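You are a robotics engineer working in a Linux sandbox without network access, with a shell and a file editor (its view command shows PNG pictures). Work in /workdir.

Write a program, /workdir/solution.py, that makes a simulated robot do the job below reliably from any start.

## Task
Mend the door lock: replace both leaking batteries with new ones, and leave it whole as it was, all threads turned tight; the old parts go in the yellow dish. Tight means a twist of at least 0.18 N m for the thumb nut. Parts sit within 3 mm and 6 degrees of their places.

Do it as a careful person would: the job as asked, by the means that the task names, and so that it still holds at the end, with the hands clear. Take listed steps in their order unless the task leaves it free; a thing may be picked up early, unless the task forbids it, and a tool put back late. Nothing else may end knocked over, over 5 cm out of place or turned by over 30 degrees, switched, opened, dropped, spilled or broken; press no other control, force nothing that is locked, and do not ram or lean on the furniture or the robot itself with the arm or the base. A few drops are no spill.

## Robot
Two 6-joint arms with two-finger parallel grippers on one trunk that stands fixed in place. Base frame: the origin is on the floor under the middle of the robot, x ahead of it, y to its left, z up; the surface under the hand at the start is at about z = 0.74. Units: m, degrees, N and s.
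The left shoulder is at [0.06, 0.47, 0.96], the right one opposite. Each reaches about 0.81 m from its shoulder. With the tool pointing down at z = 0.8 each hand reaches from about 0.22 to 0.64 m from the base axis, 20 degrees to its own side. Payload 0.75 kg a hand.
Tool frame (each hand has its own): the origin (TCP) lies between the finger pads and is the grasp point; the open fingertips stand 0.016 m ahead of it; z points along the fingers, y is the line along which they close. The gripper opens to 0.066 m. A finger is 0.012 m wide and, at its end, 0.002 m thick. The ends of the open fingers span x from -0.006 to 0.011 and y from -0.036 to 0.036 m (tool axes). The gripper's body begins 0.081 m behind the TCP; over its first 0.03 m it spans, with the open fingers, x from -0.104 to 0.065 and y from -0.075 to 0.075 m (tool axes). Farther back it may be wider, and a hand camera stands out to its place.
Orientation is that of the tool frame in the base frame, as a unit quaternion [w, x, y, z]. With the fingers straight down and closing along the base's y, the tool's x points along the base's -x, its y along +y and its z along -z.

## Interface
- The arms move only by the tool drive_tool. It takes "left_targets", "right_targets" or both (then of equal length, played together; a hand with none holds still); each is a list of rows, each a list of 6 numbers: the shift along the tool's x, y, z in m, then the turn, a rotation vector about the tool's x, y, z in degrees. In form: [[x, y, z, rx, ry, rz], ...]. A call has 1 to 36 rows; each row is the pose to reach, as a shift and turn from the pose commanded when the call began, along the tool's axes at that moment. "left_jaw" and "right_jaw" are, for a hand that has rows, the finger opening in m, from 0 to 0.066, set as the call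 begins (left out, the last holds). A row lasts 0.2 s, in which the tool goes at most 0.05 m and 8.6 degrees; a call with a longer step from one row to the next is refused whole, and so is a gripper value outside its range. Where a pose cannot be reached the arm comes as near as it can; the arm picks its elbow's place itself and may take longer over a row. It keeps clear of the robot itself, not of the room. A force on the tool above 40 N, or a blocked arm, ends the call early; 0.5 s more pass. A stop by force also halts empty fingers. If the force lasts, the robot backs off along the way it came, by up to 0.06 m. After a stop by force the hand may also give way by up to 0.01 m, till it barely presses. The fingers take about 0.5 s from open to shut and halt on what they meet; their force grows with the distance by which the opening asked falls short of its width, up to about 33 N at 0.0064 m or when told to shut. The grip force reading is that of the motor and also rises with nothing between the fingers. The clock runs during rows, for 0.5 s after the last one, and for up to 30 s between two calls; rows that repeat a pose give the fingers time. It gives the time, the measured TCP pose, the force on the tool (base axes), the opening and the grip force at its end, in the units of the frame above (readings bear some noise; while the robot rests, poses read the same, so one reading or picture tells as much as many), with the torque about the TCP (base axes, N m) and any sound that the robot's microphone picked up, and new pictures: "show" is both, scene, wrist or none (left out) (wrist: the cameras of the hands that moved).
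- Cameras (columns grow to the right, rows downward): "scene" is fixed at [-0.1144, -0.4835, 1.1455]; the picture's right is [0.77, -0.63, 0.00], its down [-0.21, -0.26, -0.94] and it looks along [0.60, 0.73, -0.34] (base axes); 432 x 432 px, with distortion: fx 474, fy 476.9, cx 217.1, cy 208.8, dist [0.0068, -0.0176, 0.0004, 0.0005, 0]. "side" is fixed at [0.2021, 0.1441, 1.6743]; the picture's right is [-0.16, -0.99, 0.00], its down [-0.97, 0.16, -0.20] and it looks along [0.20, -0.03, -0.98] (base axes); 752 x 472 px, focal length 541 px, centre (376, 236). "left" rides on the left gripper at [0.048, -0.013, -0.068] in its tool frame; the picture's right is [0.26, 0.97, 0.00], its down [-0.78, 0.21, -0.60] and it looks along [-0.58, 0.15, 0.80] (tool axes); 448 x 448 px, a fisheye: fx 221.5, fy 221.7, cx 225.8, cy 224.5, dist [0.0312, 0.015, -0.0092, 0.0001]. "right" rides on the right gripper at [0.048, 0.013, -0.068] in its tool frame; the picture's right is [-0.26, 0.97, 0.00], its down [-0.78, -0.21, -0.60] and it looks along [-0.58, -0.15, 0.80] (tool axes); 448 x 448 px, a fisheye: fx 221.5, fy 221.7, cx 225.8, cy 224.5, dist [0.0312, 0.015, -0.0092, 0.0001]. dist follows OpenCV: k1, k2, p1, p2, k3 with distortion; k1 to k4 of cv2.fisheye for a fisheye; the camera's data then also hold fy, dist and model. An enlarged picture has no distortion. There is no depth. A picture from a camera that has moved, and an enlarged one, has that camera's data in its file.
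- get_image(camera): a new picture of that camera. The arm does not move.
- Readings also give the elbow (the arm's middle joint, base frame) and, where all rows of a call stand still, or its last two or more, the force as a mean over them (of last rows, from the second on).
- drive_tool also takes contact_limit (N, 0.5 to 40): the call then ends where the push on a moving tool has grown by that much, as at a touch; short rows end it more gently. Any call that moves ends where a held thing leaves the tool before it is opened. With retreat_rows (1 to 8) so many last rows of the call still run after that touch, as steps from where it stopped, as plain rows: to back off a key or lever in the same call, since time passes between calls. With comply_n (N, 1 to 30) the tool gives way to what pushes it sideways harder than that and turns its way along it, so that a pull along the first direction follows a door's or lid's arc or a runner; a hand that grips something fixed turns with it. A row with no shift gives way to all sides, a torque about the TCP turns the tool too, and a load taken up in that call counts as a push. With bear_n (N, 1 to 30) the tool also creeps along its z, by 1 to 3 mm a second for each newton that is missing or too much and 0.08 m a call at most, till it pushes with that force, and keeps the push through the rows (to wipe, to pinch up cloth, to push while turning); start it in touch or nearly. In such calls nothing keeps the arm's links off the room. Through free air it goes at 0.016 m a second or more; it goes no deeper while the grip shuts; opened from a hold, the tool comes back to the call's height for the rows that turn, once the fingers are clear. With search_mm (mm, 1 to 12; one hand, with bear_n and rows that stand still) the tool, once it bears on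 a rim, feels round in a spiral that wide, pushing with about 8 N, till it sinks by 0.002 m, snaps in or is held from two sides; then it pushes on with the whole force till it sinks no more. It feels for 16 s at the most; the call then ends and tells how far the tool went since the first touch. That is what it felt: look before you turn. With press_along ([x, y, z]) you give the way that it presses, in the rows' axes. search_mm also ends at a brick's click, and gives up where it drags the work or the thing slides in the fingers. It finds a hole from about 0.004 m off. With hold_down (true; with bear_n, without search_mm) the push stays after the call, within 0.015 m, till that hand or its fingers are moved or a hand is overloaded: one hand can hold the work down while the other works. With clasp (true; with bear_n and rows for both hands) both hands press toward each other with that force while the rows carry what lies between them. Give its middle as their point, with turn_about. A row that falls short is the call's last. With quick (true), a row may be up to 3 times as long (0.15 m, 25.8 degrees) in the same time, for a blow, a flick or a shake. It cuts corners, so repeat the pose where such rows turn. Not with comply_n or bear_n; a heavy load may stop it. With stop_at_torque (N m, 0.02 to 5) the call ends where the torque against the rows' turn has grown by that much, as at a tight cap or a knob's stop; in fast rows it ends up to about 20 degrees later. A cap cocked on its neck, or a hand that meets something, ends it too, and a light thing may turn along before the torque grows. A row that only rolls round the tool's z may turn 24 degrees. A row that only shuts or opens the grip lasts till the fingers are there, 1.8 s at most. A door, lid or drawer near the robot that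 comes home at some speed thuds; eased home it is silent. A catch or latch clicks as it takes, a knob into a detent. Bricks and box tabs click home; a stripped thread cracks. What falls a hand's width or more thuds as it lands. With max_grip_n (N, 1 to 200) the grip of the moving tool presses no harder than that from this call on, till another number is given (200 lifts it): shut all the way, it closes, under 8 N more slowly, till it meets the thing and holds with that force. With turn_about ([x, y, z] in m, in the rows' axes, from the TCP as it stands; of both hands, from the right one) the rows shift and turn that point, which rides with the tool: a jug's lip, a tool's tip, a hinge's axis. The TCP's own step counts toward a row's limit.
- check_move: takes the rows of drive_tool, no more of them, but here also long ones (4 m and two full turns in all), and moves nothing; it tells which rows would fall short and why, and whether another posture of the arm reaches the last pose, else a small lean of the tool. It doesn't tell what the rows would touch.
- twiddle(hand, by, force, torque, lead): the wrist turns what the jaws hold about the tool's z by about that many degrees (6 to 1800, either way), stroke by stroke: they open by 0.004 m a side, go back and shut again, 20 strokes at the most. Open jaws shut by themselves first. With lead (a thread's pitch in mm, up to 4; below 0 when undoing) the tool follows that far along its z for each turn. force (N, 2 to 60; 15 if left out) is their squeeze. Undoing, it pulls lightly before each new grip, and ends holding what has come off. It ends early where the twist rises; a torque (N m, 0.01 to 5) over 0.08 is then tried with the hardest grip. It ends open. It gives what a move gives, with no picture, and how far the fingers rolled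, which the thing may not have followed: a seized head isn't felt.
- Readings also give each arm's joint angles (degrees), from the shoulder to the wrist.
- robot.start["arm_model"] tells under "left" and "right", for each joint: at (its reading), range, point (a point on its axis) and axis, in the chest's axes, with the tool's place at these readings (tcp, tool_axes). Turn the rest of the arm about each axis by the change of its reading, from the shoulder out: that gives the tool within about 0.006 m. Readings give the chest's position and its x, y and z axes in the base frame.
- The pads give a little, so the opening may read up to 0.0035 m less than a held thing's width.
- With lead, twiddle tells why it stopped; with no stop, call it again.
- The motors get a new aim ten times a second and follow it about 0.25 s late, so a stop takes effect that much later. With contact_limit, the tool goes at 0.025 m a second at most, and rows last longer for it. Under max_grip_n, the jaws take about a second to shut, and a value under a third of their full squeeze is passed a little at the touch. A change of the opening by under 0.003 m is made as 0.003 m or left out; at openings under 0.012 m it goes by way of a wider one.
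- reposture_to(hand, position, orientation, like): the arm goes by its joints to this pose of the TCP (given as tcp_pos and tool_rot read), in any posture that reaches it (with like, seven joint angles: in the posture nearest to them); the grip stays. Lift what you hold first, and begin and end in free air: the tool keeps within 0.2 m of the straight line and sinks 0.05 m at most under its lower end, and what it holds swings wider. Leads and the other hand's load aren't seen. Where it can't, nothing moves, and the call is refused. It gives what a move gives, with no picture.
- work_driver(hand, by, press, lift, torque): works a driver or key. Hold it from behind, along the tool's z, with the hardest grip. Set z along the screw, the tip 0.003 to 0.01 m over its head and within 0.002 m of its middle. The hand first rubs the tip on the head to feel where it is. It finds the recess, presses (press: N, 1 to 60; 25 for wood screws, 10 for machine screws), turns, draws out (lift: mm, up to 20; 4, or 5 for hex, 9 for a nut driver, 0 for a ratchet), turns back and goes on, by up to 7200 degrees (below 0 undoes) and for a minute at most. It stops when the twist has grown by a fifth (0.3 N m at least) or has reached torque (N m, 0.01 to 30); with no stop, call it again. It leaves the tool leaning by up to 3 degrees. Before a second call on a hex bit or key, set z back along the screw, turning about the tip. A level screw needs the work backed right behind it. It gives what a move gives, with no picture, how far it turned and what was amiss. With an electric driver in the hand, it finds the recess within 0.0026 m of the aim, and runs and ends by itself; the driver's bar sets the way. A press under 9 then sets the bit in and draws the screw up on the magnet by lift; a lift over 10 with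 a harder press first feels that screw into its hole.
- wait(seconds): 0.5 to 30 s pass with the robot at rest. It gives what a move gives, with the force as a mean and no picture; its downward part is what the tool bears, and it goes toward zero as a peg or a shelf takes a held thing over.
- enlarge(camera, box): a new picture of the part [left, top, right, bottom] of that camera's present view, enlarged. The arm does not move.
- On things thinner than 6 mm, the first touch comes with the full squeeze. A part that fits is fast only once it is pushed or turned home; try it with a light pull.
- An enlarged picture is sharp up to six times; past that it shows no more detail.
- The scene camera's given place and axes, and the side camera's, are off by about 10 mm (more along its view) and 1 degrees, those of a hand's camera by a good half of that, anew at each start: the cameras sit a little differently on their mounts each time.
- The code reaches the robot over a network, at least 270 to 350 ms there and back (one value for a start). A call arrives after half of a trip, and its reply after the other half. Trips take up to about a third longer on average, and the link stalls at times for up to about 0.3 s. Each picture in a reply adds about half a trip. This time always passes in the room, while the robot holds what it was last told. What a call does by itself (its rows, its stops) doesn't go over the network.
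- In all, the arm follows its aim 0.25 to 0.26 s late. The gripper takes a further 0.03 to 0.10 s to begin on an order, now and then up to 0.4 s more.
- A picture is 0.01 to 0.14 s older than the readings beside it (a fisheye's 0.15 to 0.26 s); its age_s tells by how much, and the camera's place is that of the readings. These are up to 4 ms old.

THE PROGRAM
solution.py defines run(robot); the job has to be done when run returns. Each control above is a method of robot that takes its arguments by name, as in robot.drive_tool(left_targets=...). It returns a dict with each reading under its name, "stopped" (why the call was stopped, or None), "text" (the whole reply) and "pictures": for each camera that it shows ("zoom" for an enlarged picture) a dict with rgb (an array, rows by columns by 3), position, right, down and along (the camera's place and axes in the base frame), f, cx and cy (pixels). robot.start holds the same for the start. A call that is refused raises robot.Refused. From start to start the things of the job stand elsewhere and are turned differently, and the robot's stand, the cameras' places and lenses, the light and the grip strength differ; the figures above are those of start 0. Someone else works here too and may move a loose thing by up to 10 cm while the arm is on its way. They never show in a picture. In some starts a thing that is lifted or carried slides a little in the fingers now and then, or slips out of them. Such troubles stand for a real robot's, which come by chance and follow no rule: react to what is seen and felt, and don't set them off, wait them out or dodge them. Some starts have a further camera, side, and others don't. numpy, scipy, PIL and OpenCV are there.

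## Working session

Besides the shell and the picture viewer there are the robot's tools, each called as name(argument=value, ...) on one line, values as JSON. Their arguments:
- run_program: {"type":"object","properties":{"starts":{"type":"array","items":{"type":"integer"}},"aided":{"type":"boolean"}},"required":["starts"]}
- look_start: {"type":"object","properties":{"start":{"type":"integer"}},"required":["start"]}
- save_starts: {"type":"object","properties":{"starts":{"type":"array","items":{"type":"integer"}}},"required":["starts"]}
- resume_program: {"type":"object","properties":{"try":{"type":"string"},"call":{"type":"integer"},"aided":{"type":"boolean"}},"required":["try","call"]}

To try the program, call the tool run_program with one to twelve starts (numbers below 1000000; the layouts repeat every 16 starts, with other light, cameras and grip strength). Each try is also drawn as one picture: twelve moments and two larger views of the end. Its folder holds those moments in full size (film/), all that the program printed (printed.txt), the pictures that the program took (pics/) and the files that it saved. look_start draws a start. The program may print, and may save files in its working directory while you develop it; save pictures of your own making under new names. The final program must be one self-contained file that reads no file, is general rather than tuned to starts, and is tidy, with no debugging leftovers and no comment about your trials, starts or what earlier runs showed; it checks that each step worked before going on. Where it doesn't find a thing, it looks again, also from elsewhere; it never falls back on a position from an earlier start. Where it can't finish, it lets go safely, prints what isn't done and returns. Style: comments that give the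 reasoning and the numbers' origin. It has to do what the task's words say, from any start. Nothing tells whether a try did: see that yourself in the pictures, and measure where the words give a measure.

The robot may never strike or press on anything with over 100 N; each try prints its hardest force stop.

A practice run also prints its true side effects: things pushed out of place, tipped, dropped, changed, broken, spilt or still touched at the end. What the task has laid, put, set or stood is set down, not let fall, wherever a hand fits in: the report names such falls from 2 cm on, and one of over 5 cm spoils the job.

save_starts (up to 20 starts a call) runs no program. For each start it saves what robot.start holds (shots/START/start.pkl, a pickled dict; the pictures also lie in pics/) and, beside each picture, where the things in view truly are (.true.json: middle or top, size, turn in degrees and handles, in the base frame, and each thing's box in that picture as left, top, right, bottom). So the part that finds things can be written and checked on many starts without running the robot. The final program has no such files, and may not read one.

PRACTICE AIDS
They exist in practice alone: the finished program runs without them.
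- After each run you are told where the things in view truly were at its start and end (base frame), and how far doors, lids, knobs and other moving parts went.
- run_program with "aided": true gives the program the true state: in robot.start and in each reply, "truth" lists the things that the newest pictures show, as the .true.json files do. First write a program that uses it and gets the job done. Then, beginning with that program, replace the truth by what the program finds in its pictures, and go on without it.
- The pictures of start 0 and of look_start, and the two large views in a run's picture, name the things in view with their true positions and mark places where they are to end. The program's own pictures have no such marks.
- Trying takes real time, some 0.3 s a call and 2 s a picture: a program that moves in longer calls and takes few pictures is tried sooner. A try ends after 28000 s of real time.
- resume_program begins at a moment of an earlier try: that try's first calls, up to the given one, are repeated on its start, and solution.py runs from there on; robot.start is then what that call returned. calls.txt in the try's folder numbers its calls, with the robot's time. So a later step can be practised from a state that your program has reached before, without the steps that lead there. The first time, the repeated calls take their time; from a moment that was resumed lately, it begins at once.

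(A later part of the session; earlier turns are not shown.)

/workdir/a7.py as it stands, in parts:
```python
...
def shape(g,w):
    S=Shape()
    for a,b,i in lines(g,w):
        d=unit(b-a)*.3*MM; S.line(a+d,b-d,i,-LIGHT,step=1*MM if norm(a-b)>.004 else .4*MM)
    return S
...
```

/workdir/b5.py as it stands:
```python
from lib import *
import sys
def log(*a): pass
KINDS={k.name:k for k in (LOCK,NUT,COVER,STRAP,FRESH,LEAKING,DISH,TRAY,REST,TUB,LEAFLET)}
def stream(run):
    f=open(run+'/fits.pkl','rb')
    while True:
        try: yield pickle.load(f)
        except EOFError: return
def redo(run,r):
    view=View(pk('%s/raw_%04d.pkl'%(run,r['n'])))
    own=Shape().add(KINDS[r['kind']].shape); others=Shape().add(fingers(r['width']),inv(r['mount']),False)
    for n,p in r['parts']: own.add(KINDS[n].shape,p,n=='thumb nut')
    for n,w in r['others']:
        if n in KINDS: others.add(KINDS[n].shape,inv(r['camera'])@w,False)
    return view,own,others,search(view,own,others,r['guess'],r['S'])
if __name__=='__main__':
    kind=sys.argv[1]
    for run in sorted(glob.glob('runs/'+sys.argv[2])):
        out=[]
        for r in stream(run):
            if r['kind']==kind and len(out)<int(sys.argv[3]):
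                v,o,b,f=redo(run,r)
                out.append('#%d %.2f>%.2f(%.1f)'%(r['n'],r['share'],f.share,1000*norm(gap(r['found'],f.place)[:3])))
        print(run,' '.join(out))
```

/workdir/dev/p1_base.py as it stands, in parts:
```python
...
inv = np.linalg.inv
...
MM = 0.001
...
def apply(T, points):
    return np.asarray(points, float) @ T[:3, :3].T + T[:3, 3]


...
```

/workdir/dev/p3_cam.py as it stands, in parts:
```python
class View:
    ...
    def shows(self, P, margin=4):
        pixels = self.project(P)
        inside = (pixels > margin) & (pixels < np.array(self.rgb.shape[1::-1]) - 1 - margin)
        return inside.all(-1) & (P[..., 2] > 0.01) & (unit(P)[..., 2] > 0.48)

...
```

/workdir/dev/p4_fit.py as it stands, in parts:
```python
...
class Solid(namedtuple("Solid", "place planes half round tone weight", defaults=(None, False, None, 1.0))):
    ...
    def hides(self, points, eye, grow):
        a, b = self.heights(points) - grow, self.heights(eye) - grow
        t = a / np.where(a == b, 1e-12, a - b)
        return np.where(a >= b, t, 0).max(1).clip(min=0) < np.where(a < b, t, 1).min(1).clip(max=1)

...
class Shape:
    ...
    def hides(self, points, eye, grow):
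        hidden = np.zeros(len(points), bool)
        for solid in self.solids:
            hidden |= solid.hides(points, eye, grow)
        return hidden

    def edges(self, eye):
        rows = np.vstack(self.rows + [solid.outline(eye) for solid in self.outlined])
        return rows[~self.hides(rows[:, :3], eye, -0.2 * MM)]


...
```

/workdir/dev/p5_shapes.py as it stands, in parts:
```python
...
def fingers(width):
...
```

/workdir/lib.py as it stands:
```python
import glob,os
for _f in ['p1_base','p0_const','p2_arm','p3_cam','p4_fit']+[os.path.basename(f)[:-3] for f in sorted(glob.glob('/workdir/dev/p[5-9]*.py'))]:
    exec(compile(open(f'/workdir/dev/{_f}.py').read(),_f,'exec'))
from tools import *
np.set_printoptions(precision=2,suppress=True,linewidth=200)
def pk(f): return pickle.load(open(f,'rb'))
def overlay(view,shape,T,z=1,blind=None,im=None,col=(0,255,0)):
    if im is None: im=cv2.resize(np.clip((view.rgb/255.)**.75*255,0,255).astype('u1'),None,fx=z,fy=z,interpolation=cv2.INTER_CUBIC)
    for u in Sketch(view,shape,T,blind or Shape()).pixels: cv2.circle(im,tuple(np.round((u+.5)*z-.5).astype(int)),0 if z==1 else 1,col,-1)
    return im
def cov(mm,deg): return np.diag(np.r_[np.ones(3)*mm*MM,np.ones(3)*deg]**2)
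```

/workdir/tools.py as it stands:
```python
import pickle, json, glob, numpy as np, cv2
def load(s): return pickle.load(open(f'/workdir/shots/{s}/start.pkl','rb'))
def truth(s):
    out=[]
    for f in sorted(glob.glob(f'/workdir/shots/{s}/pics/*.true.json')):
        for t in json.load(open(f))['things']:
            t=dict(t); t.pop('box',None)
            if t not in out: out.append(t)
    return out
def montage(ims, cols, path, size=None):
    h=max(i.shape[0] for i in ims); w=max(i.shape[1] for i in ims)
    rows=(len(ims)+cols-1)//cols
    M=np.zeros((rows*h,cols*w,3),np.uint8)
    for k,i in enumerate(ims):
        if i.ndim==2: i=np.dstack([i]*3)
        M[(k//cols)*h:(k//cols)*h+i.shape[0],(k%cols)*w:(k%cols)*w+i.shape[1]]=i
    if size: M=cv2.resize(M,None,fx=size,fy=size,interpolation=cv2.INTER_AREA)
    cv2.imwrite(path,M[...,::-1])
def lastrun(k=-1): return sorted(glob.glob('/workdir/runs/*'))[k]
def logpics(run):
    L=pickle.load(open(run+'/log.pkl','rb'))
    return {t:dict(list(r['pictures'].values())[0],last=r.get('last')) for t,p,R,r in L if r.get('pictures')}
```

```bash
cd /workdir; grep -h -B1 -A1 "  lifts #" runs/027_*/log.txt | grep "lifts #" | awk '{print}' | sed 's/.*err \(\[[^]]*\]\).*w \([0-9.]*\) F \(\[[^]]*\]\).*/\1 w \2 F \3/' | awk '{gsub(/[\[\]]/," "); printf "%s/%s ", $3, $5}'; echo; grep -B6 "caught on\|has not come off" runs/027_start{10,14,24}/log.txt | cut -c1-260 | grep -v "see #" | head -60
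```

```text
8.62/24.4 8.5/24.4 7.52/24.7 10.11/24.7 9.2/57.0 7.13/14.8 9.21/14.8 15.47/15.5 10.36/15.5 13.99/15.5 9.79/15.5 4.78/15.5 10.72/15.5 0.08/15.5 8.43/15.5 0.55/15.5 9.54/15.5 8.36/14.8 10.7/57.0 9.26/25.0 8.78/24.2 3.51/24.8 6.58/24.1 9.41/24.1 9.4/24.8 9.94/24.8 7.44/57.1 12.7/15.0 12.04/15.0 11.5/15.6 7.78/15.6 12.13/15.6 9.14/15.6 8.71/15.6 3.73/32.3 5.42/32.3 4.7/15.6 10.27/15.0 9.86/57.1 7.52/24.1 10.55/24.1 9.64/24.1 7.26/24.1 8.04/24.6 9.35/24.6 9.4/24.2 10.51/24.2 7.47/57.0 8.49/14.7 9.75/14.7 11.79/15.4 9.51/15.4 10.9/15.4 9.48/15.4 10.39/15.4 9.84/15.4 8.98/14.7 8.07/57.0 3.01/24.9 6.61/24.4 7.33/24.4 7.12/24.9 9.02/24.9 10.79/24.2 8.94/24.2 8.88/24.4 9.65/24.4 5.11/57.2 9.34/14.7 8.31/14.7 13.3/15.4 9.3/15.4 12.12/15.4 11.6/15.4 4.87/15.4 9.93/15.4 7.5/14.7 9.78/57.0 8.96/24.2 9.69/24.9 7.21/24.4 9.07/24.4 9.09/24.4 10.03/24.4 6.85/56.9 10.4/14.7 8.73/14.7 11.33/15.5 10.5/15.5 15.42/15.5 10.14/15.5 6.87/15.5 -0.15/15.5 9.53/15.5 0.64/15.5 4.38/15.5 10.33/14.7 5.78/56.9 7.68/24.8 8.65/24.4 4.07/24.8 7.23/24.8 9.73/24.6 9.29/24.6 10.73/57.0 12.75/14.9 10.98/14.9 13.29/15.4 8.47/15.4 18.5/15.4 9.75/15.4 3.87/15.4 5.36/15.4 9.16/15.4 -0.38/15.4 11.1/15.4 5.59/15.4 9.31/14.9 5.18/57.0 6.13/24.6 8.51/24.8 8.15/24.6 9.61/24.6 9.42/24.2 10.31/24.2 8.33/56.9 11.53/14.8 9.82/14.8 9.67/15.6 9.46/15.6 14.07/15.6 10.45/15.6 7.24/15.6 
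runs/027_start10/log.txt-   at grip #279 t 650 p [591.73 -76.99 757.6 ] err [-0.75  1.72 -0.17] rot [ 0.08 -0.1   0.36] w 27.6 F [4.2 2.9 1.9] q6 113
runs/027_start10/log.txt-      shut #280 t 652 p [592.61 -76.86 757.39]  w 15.5 F [10.3  5.8  2.5] q6 113
runs/027_start10/log.txt-      before lift: aim-q [-0.16 -0.27  0.63 -0.66 -0.33  0.16] band [-0.07 -0.2   0.63 -0.65 -0.71  0.07] [0.21 0.77 0.26 0.15 0.17 0.07] F [10.3  5.8  2.5]
runs/027_start10/log.txt-     lifts #281 t 654 p [591.79 -78.15 757.47] err [-0.81 -1.29  0.08] rot [-0.22  0.34 -0.24] w 15.5 F [-1.2 -0.5 -2. ] q6 113
runs/027_start10/log.txt-      aim-q [-0.04 -1.12  0.62 -0.69 -0.15  0.04]
runs/027_start10/log.txt:SETBACK the fresh cell is caught on something
--
runs/027_start10/log.txt-   at grip #326 t 760 p [369.36 173.24 785.74] err [-0.08  0.72  0.06] rot [0.19 0.12 0.11] w 27.0 F [-0.8  2.5 -0.1] q6 9
runs/027_start10/log.txt-      shut #327 t 762 p [369.47 172.82 785.85]  w 15.5 F [ 1.2 -1.2  1.6] q6 9
runs/027_start10/log.txt-      before lift: aim-q [ 0.14 -0.31 -0.09  0.75  0.11 -0.37] band [ 0.08 -0.32 -0.12  0.91  0.19 -0.56] [0.15 0.95 0.4  0.19 0.17 0.19] F [ 1.2 -1.2  1.6]
runs/027_start10/log.txt-     lifts #328 t 764 p [366.67 174.85 786.39] err [-2.8   2.03  0.55] rot [ 0.68  0.73 -0.24] w 15.5 F [ -0.5   0.5 -11.9] q6 8
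runs/027_start10/log.txt-      aim-q [ 0.03 -1.5  -0.29  0.88  0.53 -0.36]
runs/027_start10/log.txt:SETBACK the fresh cell is caught on something
--
runs/027_start14/log.txt-      shut #68 t 176 p [321.94  51.83 818.81]  w 24.9 F [ 3.1 -5.5  3.8] q6 -160
runs/027_start14/log.txt-    turned #69 t 180 p [321.14  51.84 819.1 ]  w 24.9 F [-3.   2.5  1.5] q6 160
runs/027_start14/log.txt-      truth [('door l', [0.365, 0.155, 0.778], -97.0, 0)]
runs/027_start14/log.txt-      before lift: aim-q [-0.1  -0.03 -0.02  0.57  0.12 -0.02] band [-0.02 -0.16  0.09  0.52 -0.03 -0.35] [0.14 0.51 0.7  0.21 0.33 0.07] F [-3.   2.5  1.5]
runs/027_start14/log.txt-     lifts #70 t 183 p [321.01  52.97 822.12] err [-0.12  1.13  3.01] rot [ 0.53  0.32 -0.14] w 24.9 F [ 5.3 -9.8 -2.2] q6 160
runs/027_start14/log.txt-      aim-q [ 0.03 -1.01  0.16  0.53  0.13 -0.15]
runs/027_start14/log.txt:SETBACK the thumb nut has not come off
--
runs/027_start24/log.txt-   at grip #242 t 548 p [ 435.75 -163.32  763.42] err [-0.71  0.98 -0.27] rot [-0.05 -0.08  0.12] w 27.5 F [-8.8 -7.2 -1.2] q6 68
runs/027_start24/log.txt-      shut #243 t 550 p [ 436.12 -163.14  763.75]  w 15.4 F [-3.8 -3.4  1.2] q6 68
runs/027_start24/log.txt-      before lift: aim-q [-0.04 -0.07 -0.1  -0.4   0.04  0.35] band [ 0.13 -0.06 -0.16 -0.5   0.03  0.47] [0.2  0.75 0.62 0.16 0.27 0.17] F [-3.8 -3.4  1.2]
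runs/027_start24/log.txt-     lifts #244 t 552 p [ 434.9  -164.16  767.62] err [-1.22 -1.02  3.87] rot [-0.29  0.35 -0.02] w 15.4 F [ 0.3 -0.1 -3.7] q6 68
runs/027_start24/log.txt-      aim-q [ 0.13 -0.76 -0.21 -0.5   0.32  0.46]
runs/027_start24/log.txt:SETBACK the fresh cell is caught on something
--
runs/027_start24/log.txt-   at grip #317 t 722 p [553.36 -49.35 769.91] err [-0.56  0.86  0.76] rot [0.01 0.13 0.1 ] w 27.5 F [4.6 4.6 0.9] q6 54
runs/027_start24/log.txt-      shut #318 t 724 p [554.   -50.2  770.47]  w 15.4 F [-5.5 -5.4  0.3] q6 54
runs/027_start24/log.txt-      before lift: aim-q [-0.05 -0.52  0.43 -0.16 -0.51 -0.02] band [-0.   -0.51  0.19 -0.44 -0.18 -0.02] [0.17 1.23 0.44 0.1  0.2  0.18] F [-5.5 -5.4  0.3]
runs/027_start24/log.txt-     lifts #319 t 726 p [552.09 -51.9  770.09] err [-1.92 -1.69 -0.38] rot [-0.5   0.52  0.28] w 15.4 F [20.7 17.7 -3.8] q6 53
runs/027_start24/log.txt-      aim-q [ 0.02 -1.3  -0.11 -0.49  0.22  0.26]
runs/027_start24/log.txt:SETBACK the fresh cell is caught on something
```

```bash
cd /workdir; grep -n "STEP\|SETBACK" runs/027_start13/log.txt | tail -12 | cut -c1-100; awk '/STEP 9/{f=1} f' runs/027_start13/log.txt | grep -v TRUTH | cut -c1-190 | head -48
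```

```text
298:STEP 6 install fresh cell
330:STEP 7 install fresh cell
363:STEP 8 install strap
392:STEP 9 install cover
409:SETBACK the lock is not where it was
515:SETBACK the lock is not where it was
621:SETBACK the lock is not where it was
727:SETBACK the lock is not where it was
833:SETBACK the lock is not where it was
939:SETBACK the lock is not where it was
1045:SETBACK the lock is not where it was
1151:SETBACK the lock is not where it was
STEP 9 install cover
   cheapest 0.12 ['left', 0, 0, 0]
   see #321 l tray       share 0.64 n 60 chi 2 moved [ 0.2  1.2 -0.3] [ 0.2 -0.   0.1]
   see #321 l cell rest  share 0.94 n 118 chi 14 moved [-2.8 -0.2  2.8] [-0.1  0.3 -0. ]
   see #321 l yellow dish share 0.75 n 61 chi 2 moved [ 0.3 -0.3 -0.7] [-0.1 -0.  -0.3]
   see #321 l cover      share 0.92 n 204 chi 3 moved [-1.4 -0.6 -0.1] [0.  0.2 0. ]
   cheapest 0.12 ['left', 0, 0, 0]
   see #323 l cover      share 0.95 n 204 chi 1 moved [ 0.2 -0.  -0.3] [-0.1 -0.   0.1]
   at grip #325 t 678 p [411.24 173.63 774.21] err [-1.31  1.48 -2.07] rot [0.28 0.43 0.08] w 65.8 F [-3.6  2.9 -1.8] q6 -47
      shut #326 t 680 p [411.76 173.62 774.38]  w 57.0 F [ 1.1 -1.8  0.6] q6 -47
      before lift: aim-q [-0.03 -0.61  0.03  0.41 -0.26 -0.23] band [-0.08 -0.52  0.04  0.37 -0.15 -0.25] [0.14 1.   0.43 0.24 0.31 0.24] F [ 1.1 -1.8  0.6]
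     lifts #327 t 682 p [412.25 173.22 782.45] err [ 0.49 -0.41  8.07] rot [-0.04 -0.04  0.  ] w 57.0 F [ 6.4 -4.3 -2.5] q6 -47
      aim-q [-0.08 -0.81  0.14  0.37  0.09 -0.25]
   see #329 l cover      share 1.02 n 153 chi 1 moved [ 0.5  0.  -0.1] [0.3 0.3 0.1]
   see #331 l lock       share 0.00 n 0 chi 0 moved [0. 0. 0.] [ 0. -0. -0.]
   see #331 l lock       share 0.00 n 0 chi 0 moved [0. 0. 0.] [ 0. -0. -0.]
   see #331 l lock       share 0.00 n 0 chi 0 moved [0. 0. 0.] [ 0. -0. -0.]
SETBACK the lock is not where it was
   see #334 l lock       share 0.13 n 125 chi 1 moved [-3.7 -6.4 -0.2] [ 0.   0.  -7.3]
   see #334 l lock       share 0.12 n 132 chi 0 moved [-6.2 -3.6 -0.2] [-0.   0.   0.3]
   see #334 l lock       share 0.21 n 124 chi 3 moved [3.6 9.8 0.4] [  0.1  -0.  -14. ]
   see #334 l lock       share 0.17 n 119 chi 1 moved [-3.3 -5.3 -0.3] [-0.   0.  10.7]
   see #334 l lock       share 0.15 n 202 chi 16 moved [ 36.7 -25.9   0.3] [ -0.1  -0.1 -16.2]
   see #334 l lock       share 0.32 n 169 chi 16 moved [28.1 38.3  2.2] [ 0.3 -0.3 -4.5]
   see #334 l lock       share 0.24 n 121 chi 0 moved [-3.6 -1.1 -0.2] [-0.   0.1  1.5]
   see #334 l lock       share 0.20 n 168 chi 9 moved [30.4  9.3  0.6] [ 0.  -0.2 14.3]
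   see #334 l lock       share 0.22 n 148 chi 11 moved [39.7  0.1  1. ] [ 0.  -0.2 -8.2]
   see #334 l lock       share 0.17 n 154 chi 14 moved [39.8 -5.3  0.9] [-0.  -0.2 18. ]
   see #334 l lock       share 0.21 n 138 chi 13 moved [ 40.2 -15.5   0.7] [-0.  -0.2 -4.9]
   see #334 l lock       share 0.04 n 77 chi 0 moved [-7.8  0.  -0.2] [-0.  0.  2.]
   see #334 l lock       share 0.30 n 88 chi 6 moved [14.3 21.4  1. ] [ 0.1 -0.2 11.2]
   see #334 l lock       share 0.27 n 117 chi 6 moved [26.5 -5.3  0.6] [ 0.  -0.1  9.3]
   see #334 l lock       share 0.16 n 110 chi 12 moved [36.2  5.9  0.5] [-0.  -0.1 16.6]
   see #334 l lock       share 0.12 n 77 chi 6 moved [24.8 -3.   0.5] [-0.  -0.2 14. ]
   see #334 l lock       share 0.15 n 89 chi 6 moved [23.6 17.9  0.8] [ 0.1 -0.2  6.1]
   see #334 l lock       share 0.14 n 86 chi 6 moved [ 26.9 -10.    0.6] [ 0.  -0.2  4.2]
   see #334 l lock       share 0.19 n 94 chi 17 moved [44.3 15.8  1.1] [ 0.2 -0.2 14.6]
   see #334 l lock       share 0.15 n 94 chi 14 moved [44.   7.3  1.2] [ 0.1 -0.2  2.6]
   see #334 l lock       share 0.00 n 0 chi 0 moved [0. 0. 0.] [-0.  0.  0.]
   see #334 l lock       share 0.00 n 0 chi 0 moved [ 0.  0. -0.] [-0.  0.  0.]
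   see #334 l lock       share 0.00 n 0 chi 0 moved [0. 0. 0.] [-0.  0.  0.]
   see #334 l lock       share 0.00 n 0 chi 0 moved [ 0. -0.  0.] [-0.  0.  0.]
   see #334 l lock       share 0.00 n 0 chi 0 moved [ 0. -0.  0.] [-0.  0.  0.]
   see #334 l lock       share 0.00 n 0 chi 0 moved [ 0. -0.  0.] [-0.  0.  0.]
   see #334 l lock       share 0.00 n 0 chi 0 moved [ 0.  0. -0.] [-0.  0.  0.]
   see #334 l lock       share 0.00 n 0 chi 0 moved [-0.  0.  0.] [-0.  0.  0.]
   see #334 l lock       share 0.00 n 0 chi 0 moved [ 0. -0.  0.] [-0.  0.  0.]
   see #334 l lock       share 0.00 n 0 chi 0 moved [0. 0. 0.] [-0.  0.  0.]
```

```bash
cd /workdir; awk '/STEP 10/{f=1} f' runs/027_start10/log.txt | grep -v TRUTH | cut -c1-190 | head -70
```

```text
STEP 10 install thumb nut
   cheapest 0.03 ['left', 90, 0, 0]
   see #420 l tray       share 0.81 n 36 chi 1 moved [-1.  -0.1  0.5] [-0.1  0.1 -0.1]
   see #420 l cell rest  share 0.00 n 0 chi 0 moved [0. 0. 0.] [-0.  0.  0.]
   see #420 l cell rest  share 0.00 n 0 chi 0 moved [0. 0. 0.] [-0.  0.  0.]
   see #420 l yellow dish share 0.00 n 0 chi 0 moved [0. 0. 0.] [-0.  0.  0.]
   see #420 l yellow dish share 0.00 n 0 chi 0 moved [0. 0. 0.] [-0.  0.  0.]
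   see #420 l thumb nut  share 0.93 n 56 chi 1 moved [0.3 1.1 0.6] [ 0.1 -0.1 -0. ]
   cheapest 0.03 ['left', 90, 0, 0]
   see #422 l thumb nut  share 0.92 n 56 chi 2 moved [-0.1 -0.6 -0.3] [-0.1 -0.   0. ]
   at grip #427 t 948 p [304.63 211.87 764.4 ] err [-0.2   0.72  0.43] rot [0.02 0.13 0.2 ] w 36.0 F [-3.5  3.  -0.4] q6 12
      shut #428 t 950 p [305.36 211.54 764.51]  w 25.0 F [-3.   2.6  0.2] q6 12
      before lift: aim-q [ 0.13 -0.28 -0.23  1.11  0.49 -0.83] band [ 0.09 -0.33 -0.22  0.96  0.45 -0.7 ] [0.17 1.   0.44 0.17 0.2  0.19] F [-3.   2.6  0.2]
     lifts #429 t 953 p [306.1  210.85 773.77] err [ 0.74 -0.69  9.26] rot [ 0.01  0.1  -0.2 ] w 25.0 F [ 6.3 -7.7 -3.5] q6 12
      aim-q [ 0.13 -0.6   0.07  0.86  0.35 -0.38]
   see #431 l thumb nut  share 0.88 n 47 chi 2 moved [-0.1  1.7 -0.6] [ 1.2 -0.  -0. ]
   see #434 l thumb nut  share 0.93 n 47 chi 1 moved [-0.4  0.3 -0.5] [0.7 0.7 0. ]
   see #435 l lock       share 0.70 n 49 chi 7 moved [ 1.7 -1.5 -0.3] [-0.2 -0.2  0.8]
      over #435 t 961 p [323.96 121.3  836.68] err [ 2.15 -0.06  0.57] rot [ 0.27 -1.34 -0.72] w 25.0 F [ 1.9 -0.5  0. ] q6 59
SETBACK the thumb nut has slid in the fingers
   see #437 l thumb nut  share 0.90 n 49 chi 0 moved [-0.3  0.3 -0.5] [0.4 0.3 0. ]
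   cheapest 0.97 [array([0.29, 0.21, 0.75]), np.float64(-127.63206403816761), 0]
   see #439 l thumb nut  share 0.92 n 49 chi 0 moved [-0.4  0.3 -0.7] [0.4 0.3 0. ]
      down #441 t 973 p [289.51 211.37 765.63] err [ 0.15  0.17 -1.28] rot [-0.06  0.18 -0.02] w 25.0 F [-0.4 -0.8 -3.9] q6 50
   see #444 l thumb nut  share 0.92 n 56 chi 0 moved [ 1.  -1.  -0.1] [-0.2  0.   0. ]
   cheapest 0.03 ['left', 90, 0, 0]
   see #446 l tray       share 0.87 n 37 chi 2 moved [-0.4 -1.1  0.8] [-0.3 -0.1 -0.3]
   see #446 l cell rest  share 0.00 n 0 chi 0 moved [0. 0. 0.] [ 0. -0. -0.]
   see #446 l cell rest  share 0.00 n 0 chi 0 moved [0. 0. 0.] [ 0. -0. -0.]
   see #446 l yellow dish share 0.00 n 0 chi 0 moved [ 0. -0.  0.] [ 0. -0. -0.]
   see #446 l yellow dish share 0.00 n 0 chi 0 moved [ 0. -0.  0.] [ 0. -0. -0.]
   see #446 l thumb nut  share 0.94 n 56 chi 1 moved [ 0.5 -0.   0.4] [-0.  -0.1  0. ]
   cheapest 0.03 ['left', 90, 0, 0]
   see #448 l thumb nut  share 0.91 n 56 chi 0 moved [-0.2 -0.1 -0.1] [-0.1 -0.1  0. ]
   at grip #450 t 990 p [289.91 213.19 763.6 ] err [ 0.43  1.44 -0.36] rot [ 0.39  0.04 -0.05] w 35.9 F [-0.2  1.9 -0.5] q6 11
      shut #451 t 991 p [289.82 212.27 763.48]  w 24.2 F [-0.8  0.2  0.5] q6 11
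      before lift: aim-q [ 0.16 -0.41 -0.1   0.97  0.27 -0.56] band [ 0.06 -0.33 -0.2   0.95  0.36 -0.74] [0.11 1.03 0.24 0.15 0.16 0.11] F [-0.8  0.2  0.5]
     lifts #452 t 994 p [289.21 213.18 772.26] err [-0.61  0.91  8.78] rot [ 0.27  0.17 -0.18] w 24.2 F [-3.4  4.9 -2.7] q6 11
      aim-q [ 0.06 -0.53 -0.21  1.04  0.26 -0.64]
   see #454 l thumb nut  share 0.87 n 45 chi 1 moved [-0.1  0.4 -0.6] [ 1.7 -0.1 -0. ]
   see #457 l thumb nut  share 0.90 n 45 chi 0 moved [-0.2  0.2 -0.3] [ 0.4  0.3 -0. ]
   see #458 l lock       share 0.76 n 49 chi 1 moved [ 0.6 -0.9 -0.1] [-0.1 -0.1  0.3]
      over #458 t 1002 p [323.92 120.5  836.02] err [ 1.01 -0.94  1.18] rot [-0.36 -0.84 -0.41] w 24.2 F [ 0.8 -0.7 -1.4] q6 59
   see #460 l thumb nut  share 0.90 n 45 chi 0 moved [-0.2  0.2 -0.3] [ 0.4  0.3 -0. ]
   see #461 l lock       share 0.74 n 44 chi 0 moved [-0.2 -0.2 -0. ] [-0.   0.   0.1]
      over #461 t 1005 p [322.71 121.48 827.13] err [-0.12 -0.12  0.01] rot [ 0.02 -0.38 -0.08] w 24.2 F [-2.1  3.4 -0.8] q6 58
  lined up #461 t 1005 p [322.71 121.48 827.13] err [-0.12 -0.12  0.01] rot [ 0.02 -0.38 -0.08] w 24.2 F [-2.1  3.4 -0.8] q6 58
        in #462 t 1009 p [323.38 119.92 821.72] err [ 0.52 -1.68  2.3 ] rot [-0.16 -0.4  -0.08] w 24.2 F [-0.8 -0.7  9.4] q6 58
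        in #463 t 1010 p [324.01 119.62 821.64] err [ 1.16 -1.99  2.22] rot [-0.53 -0.24 -0.1 ] w 24.2 F [-2.9  3.2 10.1] q6 58
   wiggled #464 t 1017 p [325.24 119.21 821.62] err [ 2.39 -2.39  2.19] rot [-0.73 -0.33  0.15] w 24.2 F [-3.5  4.2  8.3] q6 58
        in #465 t 1019 p [325.62 118.85 821.61] err [ 2.77 -2.75  2.18] rot [-0.74 -0.52 -0.1 ] w 24.2 F [-1.   1.8 12.1] q6 58
   wiggled #466 t 1026 p [325.83 118.37 821.42] err [ 2.97 -3.24  1.99] rot [-0.92 -0.6   0.05] w 24.2 F [ 3.8 -3.7 12.8] q6 58
        in #467 t 1029 p [326.08 118.17 821.27] err [ 3.22 -3.44  1.85] rot [-1.   -0.75  0.12] w 24.2 F [ 2.8 -6.3 17.2] q6 58
   wiggled #468 t 1036 p [326.86 117.93 821.11] err [ 4.01 -3.67  1.69] rot [-1.08 -0.83  0.04] w 24.2 F [ 0.7 -0.6 15.9] q6 58
    turned #469 t 1040 p [321.96 116.94 820.3 ]  w 24.2 F [-4.4  1.5 15.6] q6 -159
      truth [('door l', [0.41, 0.184, 0.778], -128.0, 0)]
   see #473 l lock       share 0.40 n 127 chi 56 moved [-1.9  3.2 -1.1] [ 0.1 -0.1 -1.3]
   see #473 l lock       share 0.40 n 126 chi 2 moved [-2.   4.2  0.4] [ 0.1 -0.1 -1.4]
   see #473 l lock       share 0.40 n 126 chi 1 moved [-2.   4.2  0.5] [ 0.1 -0.2 -1.4]
SETBACK the lock is not where it was
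   see #477 l lock       share 0.28 n 181 chi 8 moved [-27.8  19.7  -0.2] [0.1 0.1 0.2]
   see #477 l lock       share 0.28 n 180 chi 9 moved [-20.8  26.6   0. ] [ 0.1 -0.  10.6]
   see #477 l lock       share 0.28 n 180 chi 1 moved [-2.6  4.3 -0.9] [-0.1  0.1  9.3]
   see #477 l lock       share 0.27 n 180 chi 6 moved [ 14.9 -21.6  -0.1] [-0.1 -0.1 10.6]
   see #477 l lock       share 0.27 n 185 chi 0 moved [ 1.7  4.8 -0.3] [ 0.1  0.1 -1.6]
   see #477 l lock       share 0.27 n 185 chi 5 moved [ 19.7 -19.   -0.8] [-0.1  0.1 -1.7]
   see #477 l lock       share 0.17 n 193 chi 6 moved [-6.4 28.   1. ] [0.2 0.  2.4]
   see #477 l lock       share 0.41 n 183 chi 29 moved [-3.  43.6  1.3] [ 0.1 -0.3 40. ]
   see #477 l lock       share 0.46 n 181 chi 14 moved [-35.  -20.6  -2. ] [-0.2  0.3 15. ]
   see #477 l lock       share 0.44 n 191 chi 9 moved [-14.4 -10.6  -1. ] [ -0.2   0.3 -25.3]
```

```bash
cd /workdir; cat > mm.py <<'E'
import sys,cv2,glob,numpy as np
from tools import montage
import pickle
run=sys.argv[1]; ims=[]
for n in sys.argv[2:]:
    if n.startswith('r'):
        im=pickle.load(open('runs/%s/raw_%04d.pkl'%(run,int(n[1:])),'rb'))['rgb']; im=np.clip((im/255.)**.75*255,0,255).astype('u1')
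    elif n.startswith('f'): im=cv2.imread(sorted(glob.glob('runs/%s/film/*'%run))[int(n[1:])])[...,::-1]
    else:
        k,*kind=n.split(':'); im=cv2.imread(sorted(glob.glob('runs/%s/see_%04d_%s*.jpg'%(run,int(k),kind[0] if kind else '')))[0])[...,::-1]
    ims.append(np.ascontiguousarray(im))
montage(ims,min(3,len(ims)),'m.png')
E
python3 mm.py 027_start10 460 461 473 r460 r461 r477; awk '/STEP 9/{f=1} /STEP 10/{f=0} f' runs/027_start10/log.txt | grep -v "TRUTH\|n 0 chi" | cut -c1-170 | tail -18
```

```text
   at grip #399 t 897 p [305.82 307.63 776.1 ] err [ 0.54  0.21 -0.65] rot [ 0.21  0.19 -0.46] w 65.8 F [-0.3 -1.4 -4.5] q6 -54
      shut #400 t 899 p [306.25 307.64 776.13]  w 57.0 F [ 5.4 -5.1  0.4] q6 -54
      before lift: aim-q [ 0.12 -0.3  -0.04  0.62  0.45 -0.19] band [ 0.06 -0.24 -0.12  0.46  0.43 -0.43] [0.19 0.91 0.38 0.08 0.23 0.19] F [ 5.4 -5.1  0.4]
     lifts #401 t 901 p [307.03 308.26 786.83] err [ 0.78  0.63 10.7 ] rot [ 0.1  -0.21  0.01] w 57.0 F [ 2.1 -0.3 -2.3] q6 -54
      aim-q [ 0.1  -0.1  -0.13  0.83  0.42 -0.7 ]
   see #403 l cover      share 1.14 n 183 chi 1 moved [ 0.2 -0.  -0.4] [0.1 0.1 0.4]
   see #405 l lock       share 0.76 n 81 chi 4 moved [-0.9 -2.2 -0.5] [-0.3  0.1  0.2]
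   see #407 l cover      share 1.01 n 184 chi 1 moved [-0.   0.1 -0.1] [-0.  -0.1  0.1]
      over #407 t 910 p [352.35 160.14 846.28] err [ 0.    1.03 -1.15] rot [0.36 0.07 0.08] w 57.0 F [ 3.  -1.6 -1. ] q6 -80
   see #410 l cover      share 1.16 n 183 chi 1 moved [-0.  -0.1 -0.1] [ 0.4 -0.4 -0. ]
      over #410 t 915 p [352.81 158.5  809.21] err [ 0.3  -0.47  0.71] rot [-0.54  0.01  0.15] w 57.0 F [ 0.5  0.8 -2.3] q6 -80
  lined up #411 t 917 p [352.81 158.68 809.2 ] err [ 0.29 -0.29  0.7 ] rot [-0.52  0.02  0.03] w 57.0 F [-0.8 -0.5 -1.7] q6 -80
        in #412 t 920 p [352.45 159.11 801.22] err [-0.11  0.12  8.72] rot [-0.05  0.07  0.18] w 57.0 F [-0.7  1.9  2.9] q6 -80
        in #413 t 922 p [352.04 160.55 792.75] err [-0.52  1.56  0.25] rot [ 0.2   0.22 -0.04] w 57.0 F [ 0.9 -2.5  5. ] q6 -80
   see #418 l lock       share 0.83 n 83 chi 0 moved [ 0.1 -0.3 -0.2] [-0.   0.  -0.1]
   see #418 l cover      share 1.19 n 192 chi 1 moved [-0.4 -0.5 -0.7] [-0.1 -0.4 -0.2]
      SEATED cover 1.19 [-0.36 -0.51 -0.73] [-0.05 -0.38 -0.2 ]
CHECKPOINT 10 call 418
```

View /workdir/m.png

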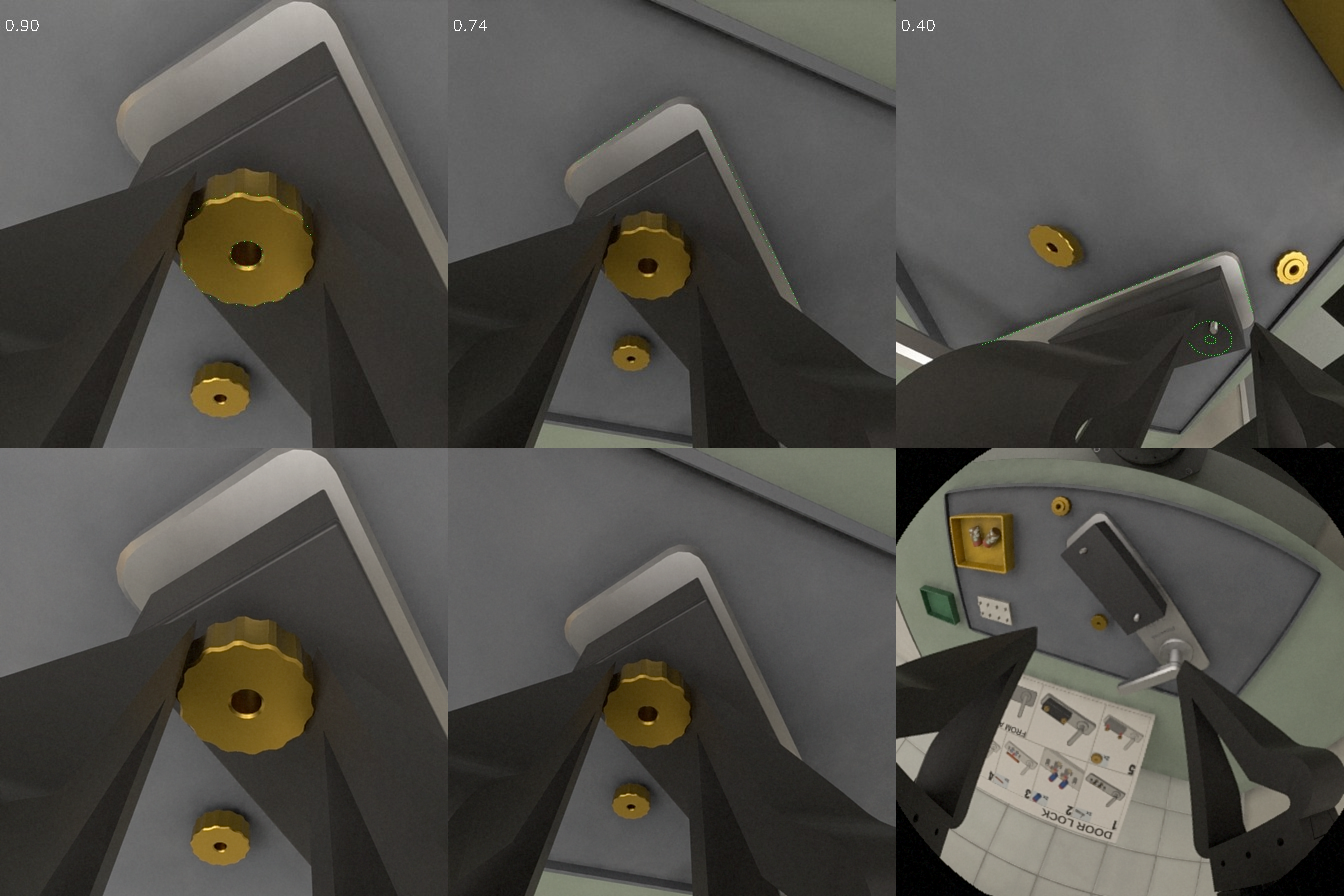

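```bash
cd /workdir; awk '/has not come off/{f=1} f' runs/027_start14/log.txt | grep -v "TRUTH\|truth\|aim-q" | cut -c1-170 | head -36; echo; grep -B14 "have come off" runs/027_start15/log.txt | grep -v "TRUTH\|truth\|aim-q" | cut -c1-170; echo;  grep -B8 "did not close" runs/027_start20/log.txt | grep -v "TRUTH\|truth\|aim-q" | cut -c1-170; grep -c wiggled runs/027*/log.txt
```

```text
SETBACK the thumb nut has not come off
   cheapest 0.03 ['left', 30, 0, 0]
   see #75 l lock       share 0.89 n 167 chi 18 moved [ 0.3 -1.7 -1.2] [-0.1 -0.2  0.7]
   see #75 l thumb nut  share 0.85 n 56 chi 1 moved [-0.3 -0.2 -0.1] [-0.  0. -0.]
   at grip #81 t 208 p [321.07  52.12 819.07] err [-0.45  0.23 -0.64] rot [0.03 0.01 0.01] w 35.7 F [ 7.8 -9.8 -0.1] q6 -12
   see #84 l lock       share 0.72 n 126 chi 4 moved [-0.2  0.6  0.2] [ 0.2 -0.  -0.5]
   see #84 l thumb nut  share 0.96 n 53 chi 0 moved [-0.  -0.   0.2] [-0.1  0.   0. ]
      nut height 5.39
      back #87 t 218 p [321.94  51.52 818.81] err [ 0.42 -0.53 -0.97] rot [-0.16 -0.42 -0.24] w 35.7 F [ 1.7 -3.2 -1.6] q6 -159
      shut #88 t 220 p [322.13  51.73 818.73]  w 24.6 F [ 0.8 -1.7  0. ] q6 -159
    turned #89 t 224 p [321.56  51.63 818.99]  w 24.6 F [ 0.1 -0.9 -0.1] q6 160
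   see #92 l lock       share 0.76 n 125 chi 1 moved [-0.1  0.1  0.2] [ 0.1 -0.1 -0.1]
   see #92 l thumb nut  share 0.96 n 56 chi 0 moved [-0.1 -0.   0.2] [-0.1  0.   0. ]
      nut height 5.52
      back #92 t 230 p [321.63  52.33 818.63] err [ 0.17  0.18 -1.3 ] rot [ 0.05 -0.38 -0.  ] w 36.5 F [-2.9  3.8 -0.4] q6 -159
      shut #93 t 233 p [321.65  52.01 818.84]  w 24.4 F [-0.4  0.8 -1.1] q6 -160
    turned #94 t 237 p [321.43  51.82 819.24]  w 24.4 F [ 0.2 -1.3 -0.2] q6 160
     lifts #95 t 239 p [321.11  52.82 825.85] err [-0.32  1.    6.61] rot [0.49 0.19 0.14] w 24.4 F [ 1.4 -1.2 -3.1] q6 160
     lifts #96 t 242 p [321.16  53.48 833.18] err [0.05 0.67 7.33] rot [0.17 0.19 0.02] w 24.4 F [  9.5 -13.   -2.1] q6 160
   see #97 l lock       share 0.99 n 30 chi 1 moved [-0.1  1.3  0. ] [0.  0.  0.8]
    lifted #97 t 242 p [321.16  53.48 833.18]  w 24.4 F [  9.5 -13.   -2.1] q6 160
      lock moved 0.99 [-0.12  1.34  0.03] [0.02 0.   0.75]
   see #99 l thumb nut  share 0.00 n 0 chi 0 moved [-0.  0.  0.] [-0.  0.  0.]
   see #99 l thumb nut  share 0.00 n 0 chi 0 moved [-0.  0.  0.] [-0.  0.  0.]
SETBACK the thumb nut is not to be seen in the fingers
   see #100 l thumb nut  share 0.00 n 0 chi 0 moved [-0.  0.  0.] [-0.  0.  0.]
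   see #100 l thumb nut  share 0.00 n 0 chi 0 moved [-0.  0.  0.] [-0.  0.  0.]
SETBACK the thumb nut is not to be seen in the fingers
   see #101 l thumb nut  share 0.00 n 0 chi 0 moved [-0.  0.  0.] [-0.  0.  0.]
   see #101 l thumb nut  share 0.00 n 0 chi 0 moved [-0.  0.  0.] [-0.  0.  0.]
SETBACK the thumb nut is not to be seen in the fingers
   see #102 l thumb nut  share 0.00 n 0 chi 0 moved [-0.  0.  0.] [-0.  0.  0.]
   see #102 l thumb nut  share 0.00 n 0 chi 0 moved [-0.  0.  0.] [-0.  0.  0.]
SETBACK the thumb nut is not to be seen in the fingers
   see #103 l thumb nut  share 0.00 n 0 chi 0 moved [-0.  0.  0.] [-0.  0.  0.]
   see #103 l thumb nut  share 0.00 n 0 chi 0 moved [-0.  0.  0.] [-0.  0.  0.]

SETBACK the thumb nut has not come off
   cheapest 0.03 ['left', 30, 0, 0]
   see #140 l lock       share 0.90 n 101 chi 4 moved [-0.5  0.3  0.1] [ 0.3  0.1 -0.4]
   see #140 l thumb nut  share 0.91 n 56 chi 1 moved [-0.1 -0.2  0.2] [0. 0. 0.]
   at grip #143 t 351 p [362.57 235.15 817.49] err [ 0.19 -0.73 -0.77] rot [ 0.02 -0.04  0.04] w 36.3 F [ 1.1  0.  -1.1] q6 -11
   see #146 l lock       share 0.77 n 130 chi 1 moved [ 0.5 -0.1 -0.1] [ 0.   0.  -0.1]
   see #146 l thumb nut  share 0.98 n 56 chi 0 moved [0.1 0.  0.1] [-0.1  0.   0. ]
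      nut height 5.55
      back #146 t 355 p [362.8  234.98 817.67] err [ 0.41 -0.59 -0.6 ] rot [ 0.05 -0.23 -0.  ] w 36.3 F [ 2.6 -2.1 -2.2] q6 -159
      shut #147 t 358 p [362.69 235.48 817.8 ]  w 24.9 F [ 6.8 -4.3  0.5] q6 -159
   #148 drive_tool: stopped in row 7 (left hand): the held thing left the tool; the commanded pose is now the measured one []
    turned #148 t 360 p [368.5  250.34 817.46]  w 0.0 F [ 1.5 -0.9  0.2] q6 -52
SETBACK the fingers have come off the thumb nut

   see #181 l strap      share 0.96 n 168 chi 0 moved [-0.  -0.2 -0.4] [-0.1 -0.   0.1]
CHECKPOINT 4 call 181
STEP 4 throw_out leaking cell
   cheapest 9.56 ['left', 0, 0, 0]
   see #183 l lock       share 0.92 n 386 chi 2 moved [-1.   0.5  0.1] [ 0.   0.2 -0. ]
   see #183 l leaking cell share 0.83 n 85 chi 2 moved [ 0.4 -0.   0.8] [ 0.   0.  -0.2]
   at grip #187 t 438 p [376.98 257.1  781.67] err [ 1.3  -0.29 -0.71] rot [ 0.07 -0.06 -0.  ] w 27.7 F [ 6.6 -3.6 -1.4] q6 3
      shut #188 t 439 p [376.87 256.81 781.67]  w 22.1 F [ 4.2 -4.6 -0.9] q6 3
SETBACK the fingers did not close on the leaking cell
runs/027_start10/log.txt:3
runs/027_start11/log.txt:0
runs/027_start13/log.txt:0
runs/027_start14/log.txt:0
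runs/027_start15/log.txt:1
runs/027_start20/log.txt:0
runs/027_start24/log.txt:1
runs/027_start9/log.txt:0
```

```bash
cd /workdir; grep -A12 "did not close" runs/027_start20/log.txt | grep -v "TRUTH\|truth\|aim-q" | cut -c1-170; python3 mm.py 027_start14 92:thumb 97 r99; cp m.png m2.png;  python3 mm.py 027_start20 183:lock 183:leak; python3 -c "
import cv2,numpy as np
a=cv2.imread('m2.png');b=cv2.imread('m.png');c=np.zeros_like(a);c[:,:b.shape[1]]=b;cv2.imwrite('m.png',np.vstack([a,c]))"; python3 - <<'E'
from b5 import *
for r in stream('runs/027_start14'):
    if r['n']==99:
        print(r['guess'], r['mount']@r['guess'], r['width']); print([(n,w[:3,3]) for n,w in r['others']]); print(r['camera']); break
E
```

```text
SETBACK the fingers did not close on the leaking cell
   cheapest 12.46 ['left', 0, 0, 0]
   see #192 l lock       share 0.88 n 407 chi 0 moved [ 0.  -0.1  0.1] [-0.1 -0.   0. ]
   see #192 l leaking cell share 0.82 n 85 chi 3 moved [ 0.1 -0.   0.7] [ 0.   0.  -0.1]
   at grip #194 t 452 p [376.26 257.43 781.51] err [ 0.6   0.06 -0.8 ] rot [-0.09  0.1   0.1 ] w 27.1 F [ 0.7 -1.8 -2.3] q6 3
      shut #195 t 454 p [376.35 257.74 781.52]  w 15.5 F [ 6.2 -3.5  0.6] q6 3
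     lever #196 t 456 p [374.81 258.43 783.74] err [-1.54  0.69  2.22] rot [-3.25 -7.    0.29] w 15.5 F [ 14.4 -10.7 -14.2] q6 6
   #197 drive_tool: None ['heard: pop']
     lever #197 t 458 p [373.24 260.48 791.87] err [-3.11  2.74 10.35] rot [ -8.55 -18.14   0.08] w 15.5 F [ 8.2 -7.4 -7.9] q6 19
     lever #198 t 460 p [374.24 259.93 797.25] err [-2.11  2.19 15.73] rot [ -8.54 -18.28   0.09] w 15.5 F [  2.5   0.5 -11.6] q6 18
[[ 0.61 -0.79 -0.01  0.01]
 [-0.63 -0.49  0.61 -0.01]
 [-0.48 -0.36 -0.8   0.09]
 [ 0.    0.    0.    1.  ]] [[ 0.93  0.37 -0.   -0.  ]
 [ 0.37 -0.93 -0.    0.  ]
 [-0.   -0.   -1.    0.01]
 [ 0.    0.    0.    1.  ]] 0.0244
[('thumb nut', array([0.34, 0.15, 0.8 ])), ('cover', array([0.33, 0.1 , 0.78])), ('strap', array([0.33, 0.1 , 0.79])), ('leaking cell', array([0.33, 0.12, 0.77])), ('leaking cell', array([0.33, 0.08, 0.77])), ('tray', array([0.38, 0.03, 0.75])), ('leaflet', array([0.6 , 0.05, 0.74])), ('lock', array([0.33, 0.1 , 0.76])), ('fresh cell', array([0.49, 0.1 , 0.76])), ('fresh cell', array([0.57, 0.01, 0.75])), ('yellow dish', array([ 0.3 , -0.16,  0.76])), ('cell rest', array([ 0.44, -0.16,  0.75]))]
[[-0.87 -0.39 -0.29  0.35]
 [-0.49  0.69  0.53  0.02]
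 [-0.01  0.61 -0.8   0.93]
 [ 0.    0.    0.    1.  ]]
```

View /workdir/m.png

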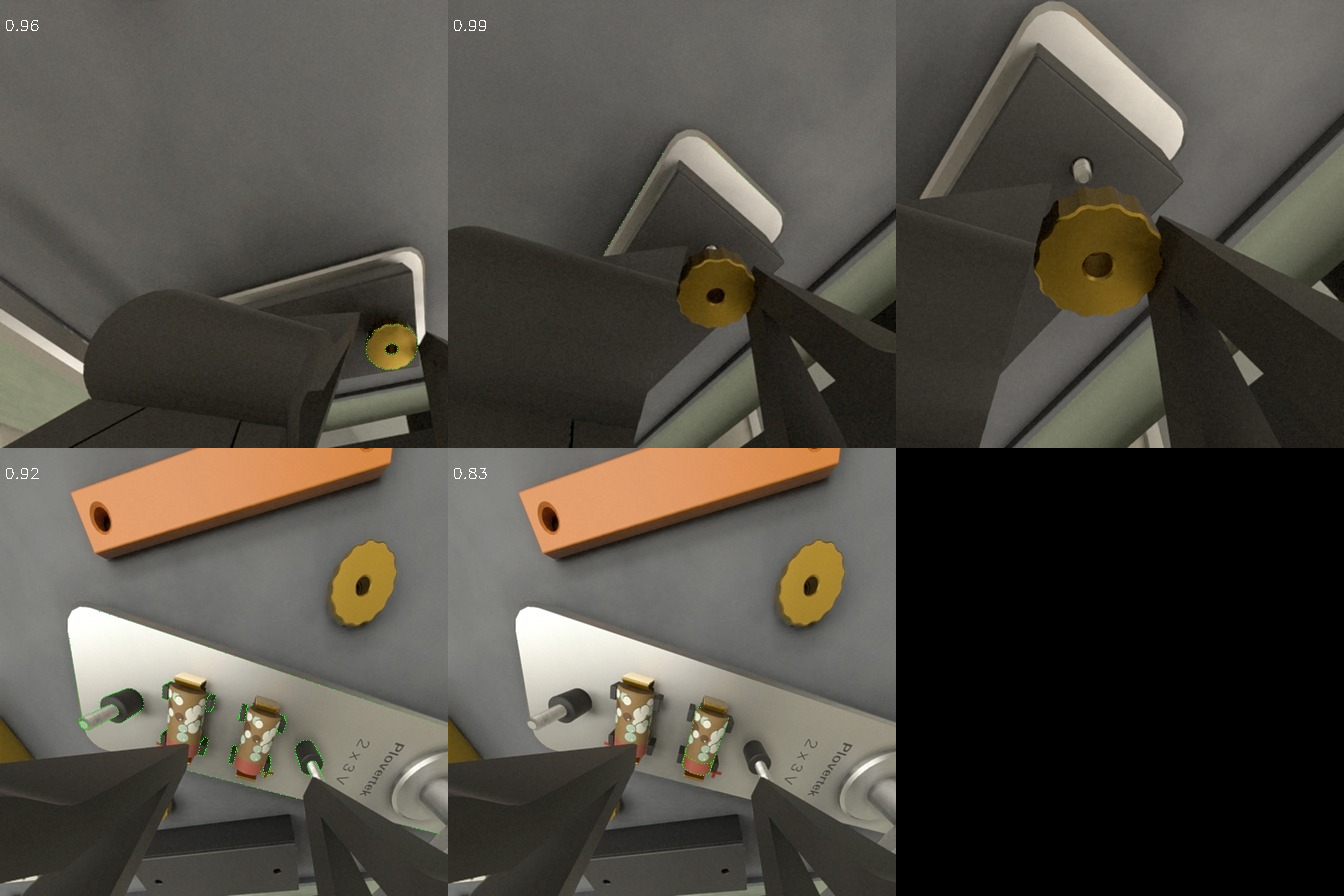

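```bash
cd /workdir; python3 - <<'E'
from b5 import *
for r in stream('runs/027_start14'):
    if r['n']==99:
        v,own,others,f=redo('runs/027_start14',r)
        T=r['guess']; e=own.edges(inv(T)[:3,3]); P=apply(T,e[:,:3]); print(len(e), v.shows(P).sum(), r['mount']@T*[1,1,1,1000])
        for i,s in enumerate(others.solids):
            h=s.hides(P,np.zeros(3),0.7*MM).sum()
            if h: print(i,h,s.half,(r['camera']@s.place)[:3,3])
        break
E
python3 mm.py 027_start14 r97 r92 r99 r75 r84 r62 2>&1 | tail -1; ls runs/027_start14/raw* | tr '\n' ' ' | sed 's/runs.027_start14.raw_//g'
```

```text
56 56 [[   0.93    0.37   -0.     -0.31]
 [   0.37   -0.93   -0.      0.  ]
 [  -0.     -0.     -1.     10.31]
 [   0.      0.      0.   1000.  ]]
0 28 None [0.32 0.05 0.86]
1 5 None [0.32 0.05 0.86]
0002.pkl 0004.pkl 0006.pkl 0008.pkl 0011.pkl 0013.pkl 0015.pkl 0018.pkl 0020.pkl 0023.pkl 0029.pkl 0037.pkl 0044.pkl 0050.pkl 0055.pkl 0062.pkl 0067.pkl 0075.pkl 0084.pkl 0092.pkl 0097.pkl 0099.pkl 0100.pkl 0101.pkl 0102.pkl 0103.pkl 0104.pkl 0105.pkl 0108.pkl 
```

```bash
cd /workdir; python3 - <<'E'
from b5 import *
ims=[]
for r in stream('runs/027_start14'):
    if r['n'] in (99,92,75,2) and (r['n']==2 or r['kind']=='thumb nut'):
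        v=View(pk('runs/027_start14/raw_%04d.pkl'%r['n']))
        print(r['n'], r['mount'][:3,3]*1000, r['width'])
        ims.append(overlay(v,fingers(r['width']),inv(r['mount'])))
ims=ims[:4]+[cv2.imread('runs/027_start14/see_0004_fingers.jpg')[...,::-1], pk('runs/027_start14/raw_0011.pkl')['rgb']]
montage(ims,3,'m.png')
E
head -12 runs/027_start14/log.txt | cut -c1-150
```

```text
2 [ 47.5 -12.8 -67.8] 0.0499
75 [ 38.45 -21.41 -70.44] 0.0499
92 [ 38.44 -21.48 -70.32] 0.0365
99 [ 38.43 -21.47 -70.33] 0.0244
99 [ 38.43 -21.47 -70.33] 0.0244
   see #2 l fingers    share 0.83 n 109 chi 8 moved [9.3 8.3 3.2] [-0.6  0.5  0.6]
   see #4 l fingers    share 0.98 n 80 chi 4 moved [ 0.  -0.2  0.4] [-0.5  0.1 -0.2]
   see #6 r fingers    share 0.95 n 110 chi 8 moved [ 6.4  2.2 -9.5] [1.  0.2 0. ]
   see #8 r fingers    share 0.85 n 112 chi 5 moved [ 0.1 -0.3  0.1] [-0.3 -0.1 -0.3]
   spot tray 1.00 [366.  36. 747.] 85
   see #11 l tray       share 0.78 n 140 chi 3 moved [ 5.9 -5.6 -4.5] [ 1.6 -0.  -1.2]
   spot leaflet 0.99 [598.    51.71 740.  ] -88
   spot lock 0.79 [327.09 107.5  762.  ] 82
   see #11 l lock       share 0.69 n 239 chi 4 moved [-0.5  0.   2.7] [ 0.5 -0.2 -0.5]
   see #11 l lock       share 0.86 n 246 chi 4 moved [0.8 0.2 3.4] [-0.2  0.1 -0.5]
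   see #11 l lock       share 0.86 n 246 chi 4 moved [0.8 0.2 3.4] [-0.2  0.1 -0.5]
   spot yellow dish 0.80 [ 298.  -152.   758.5] 77
```

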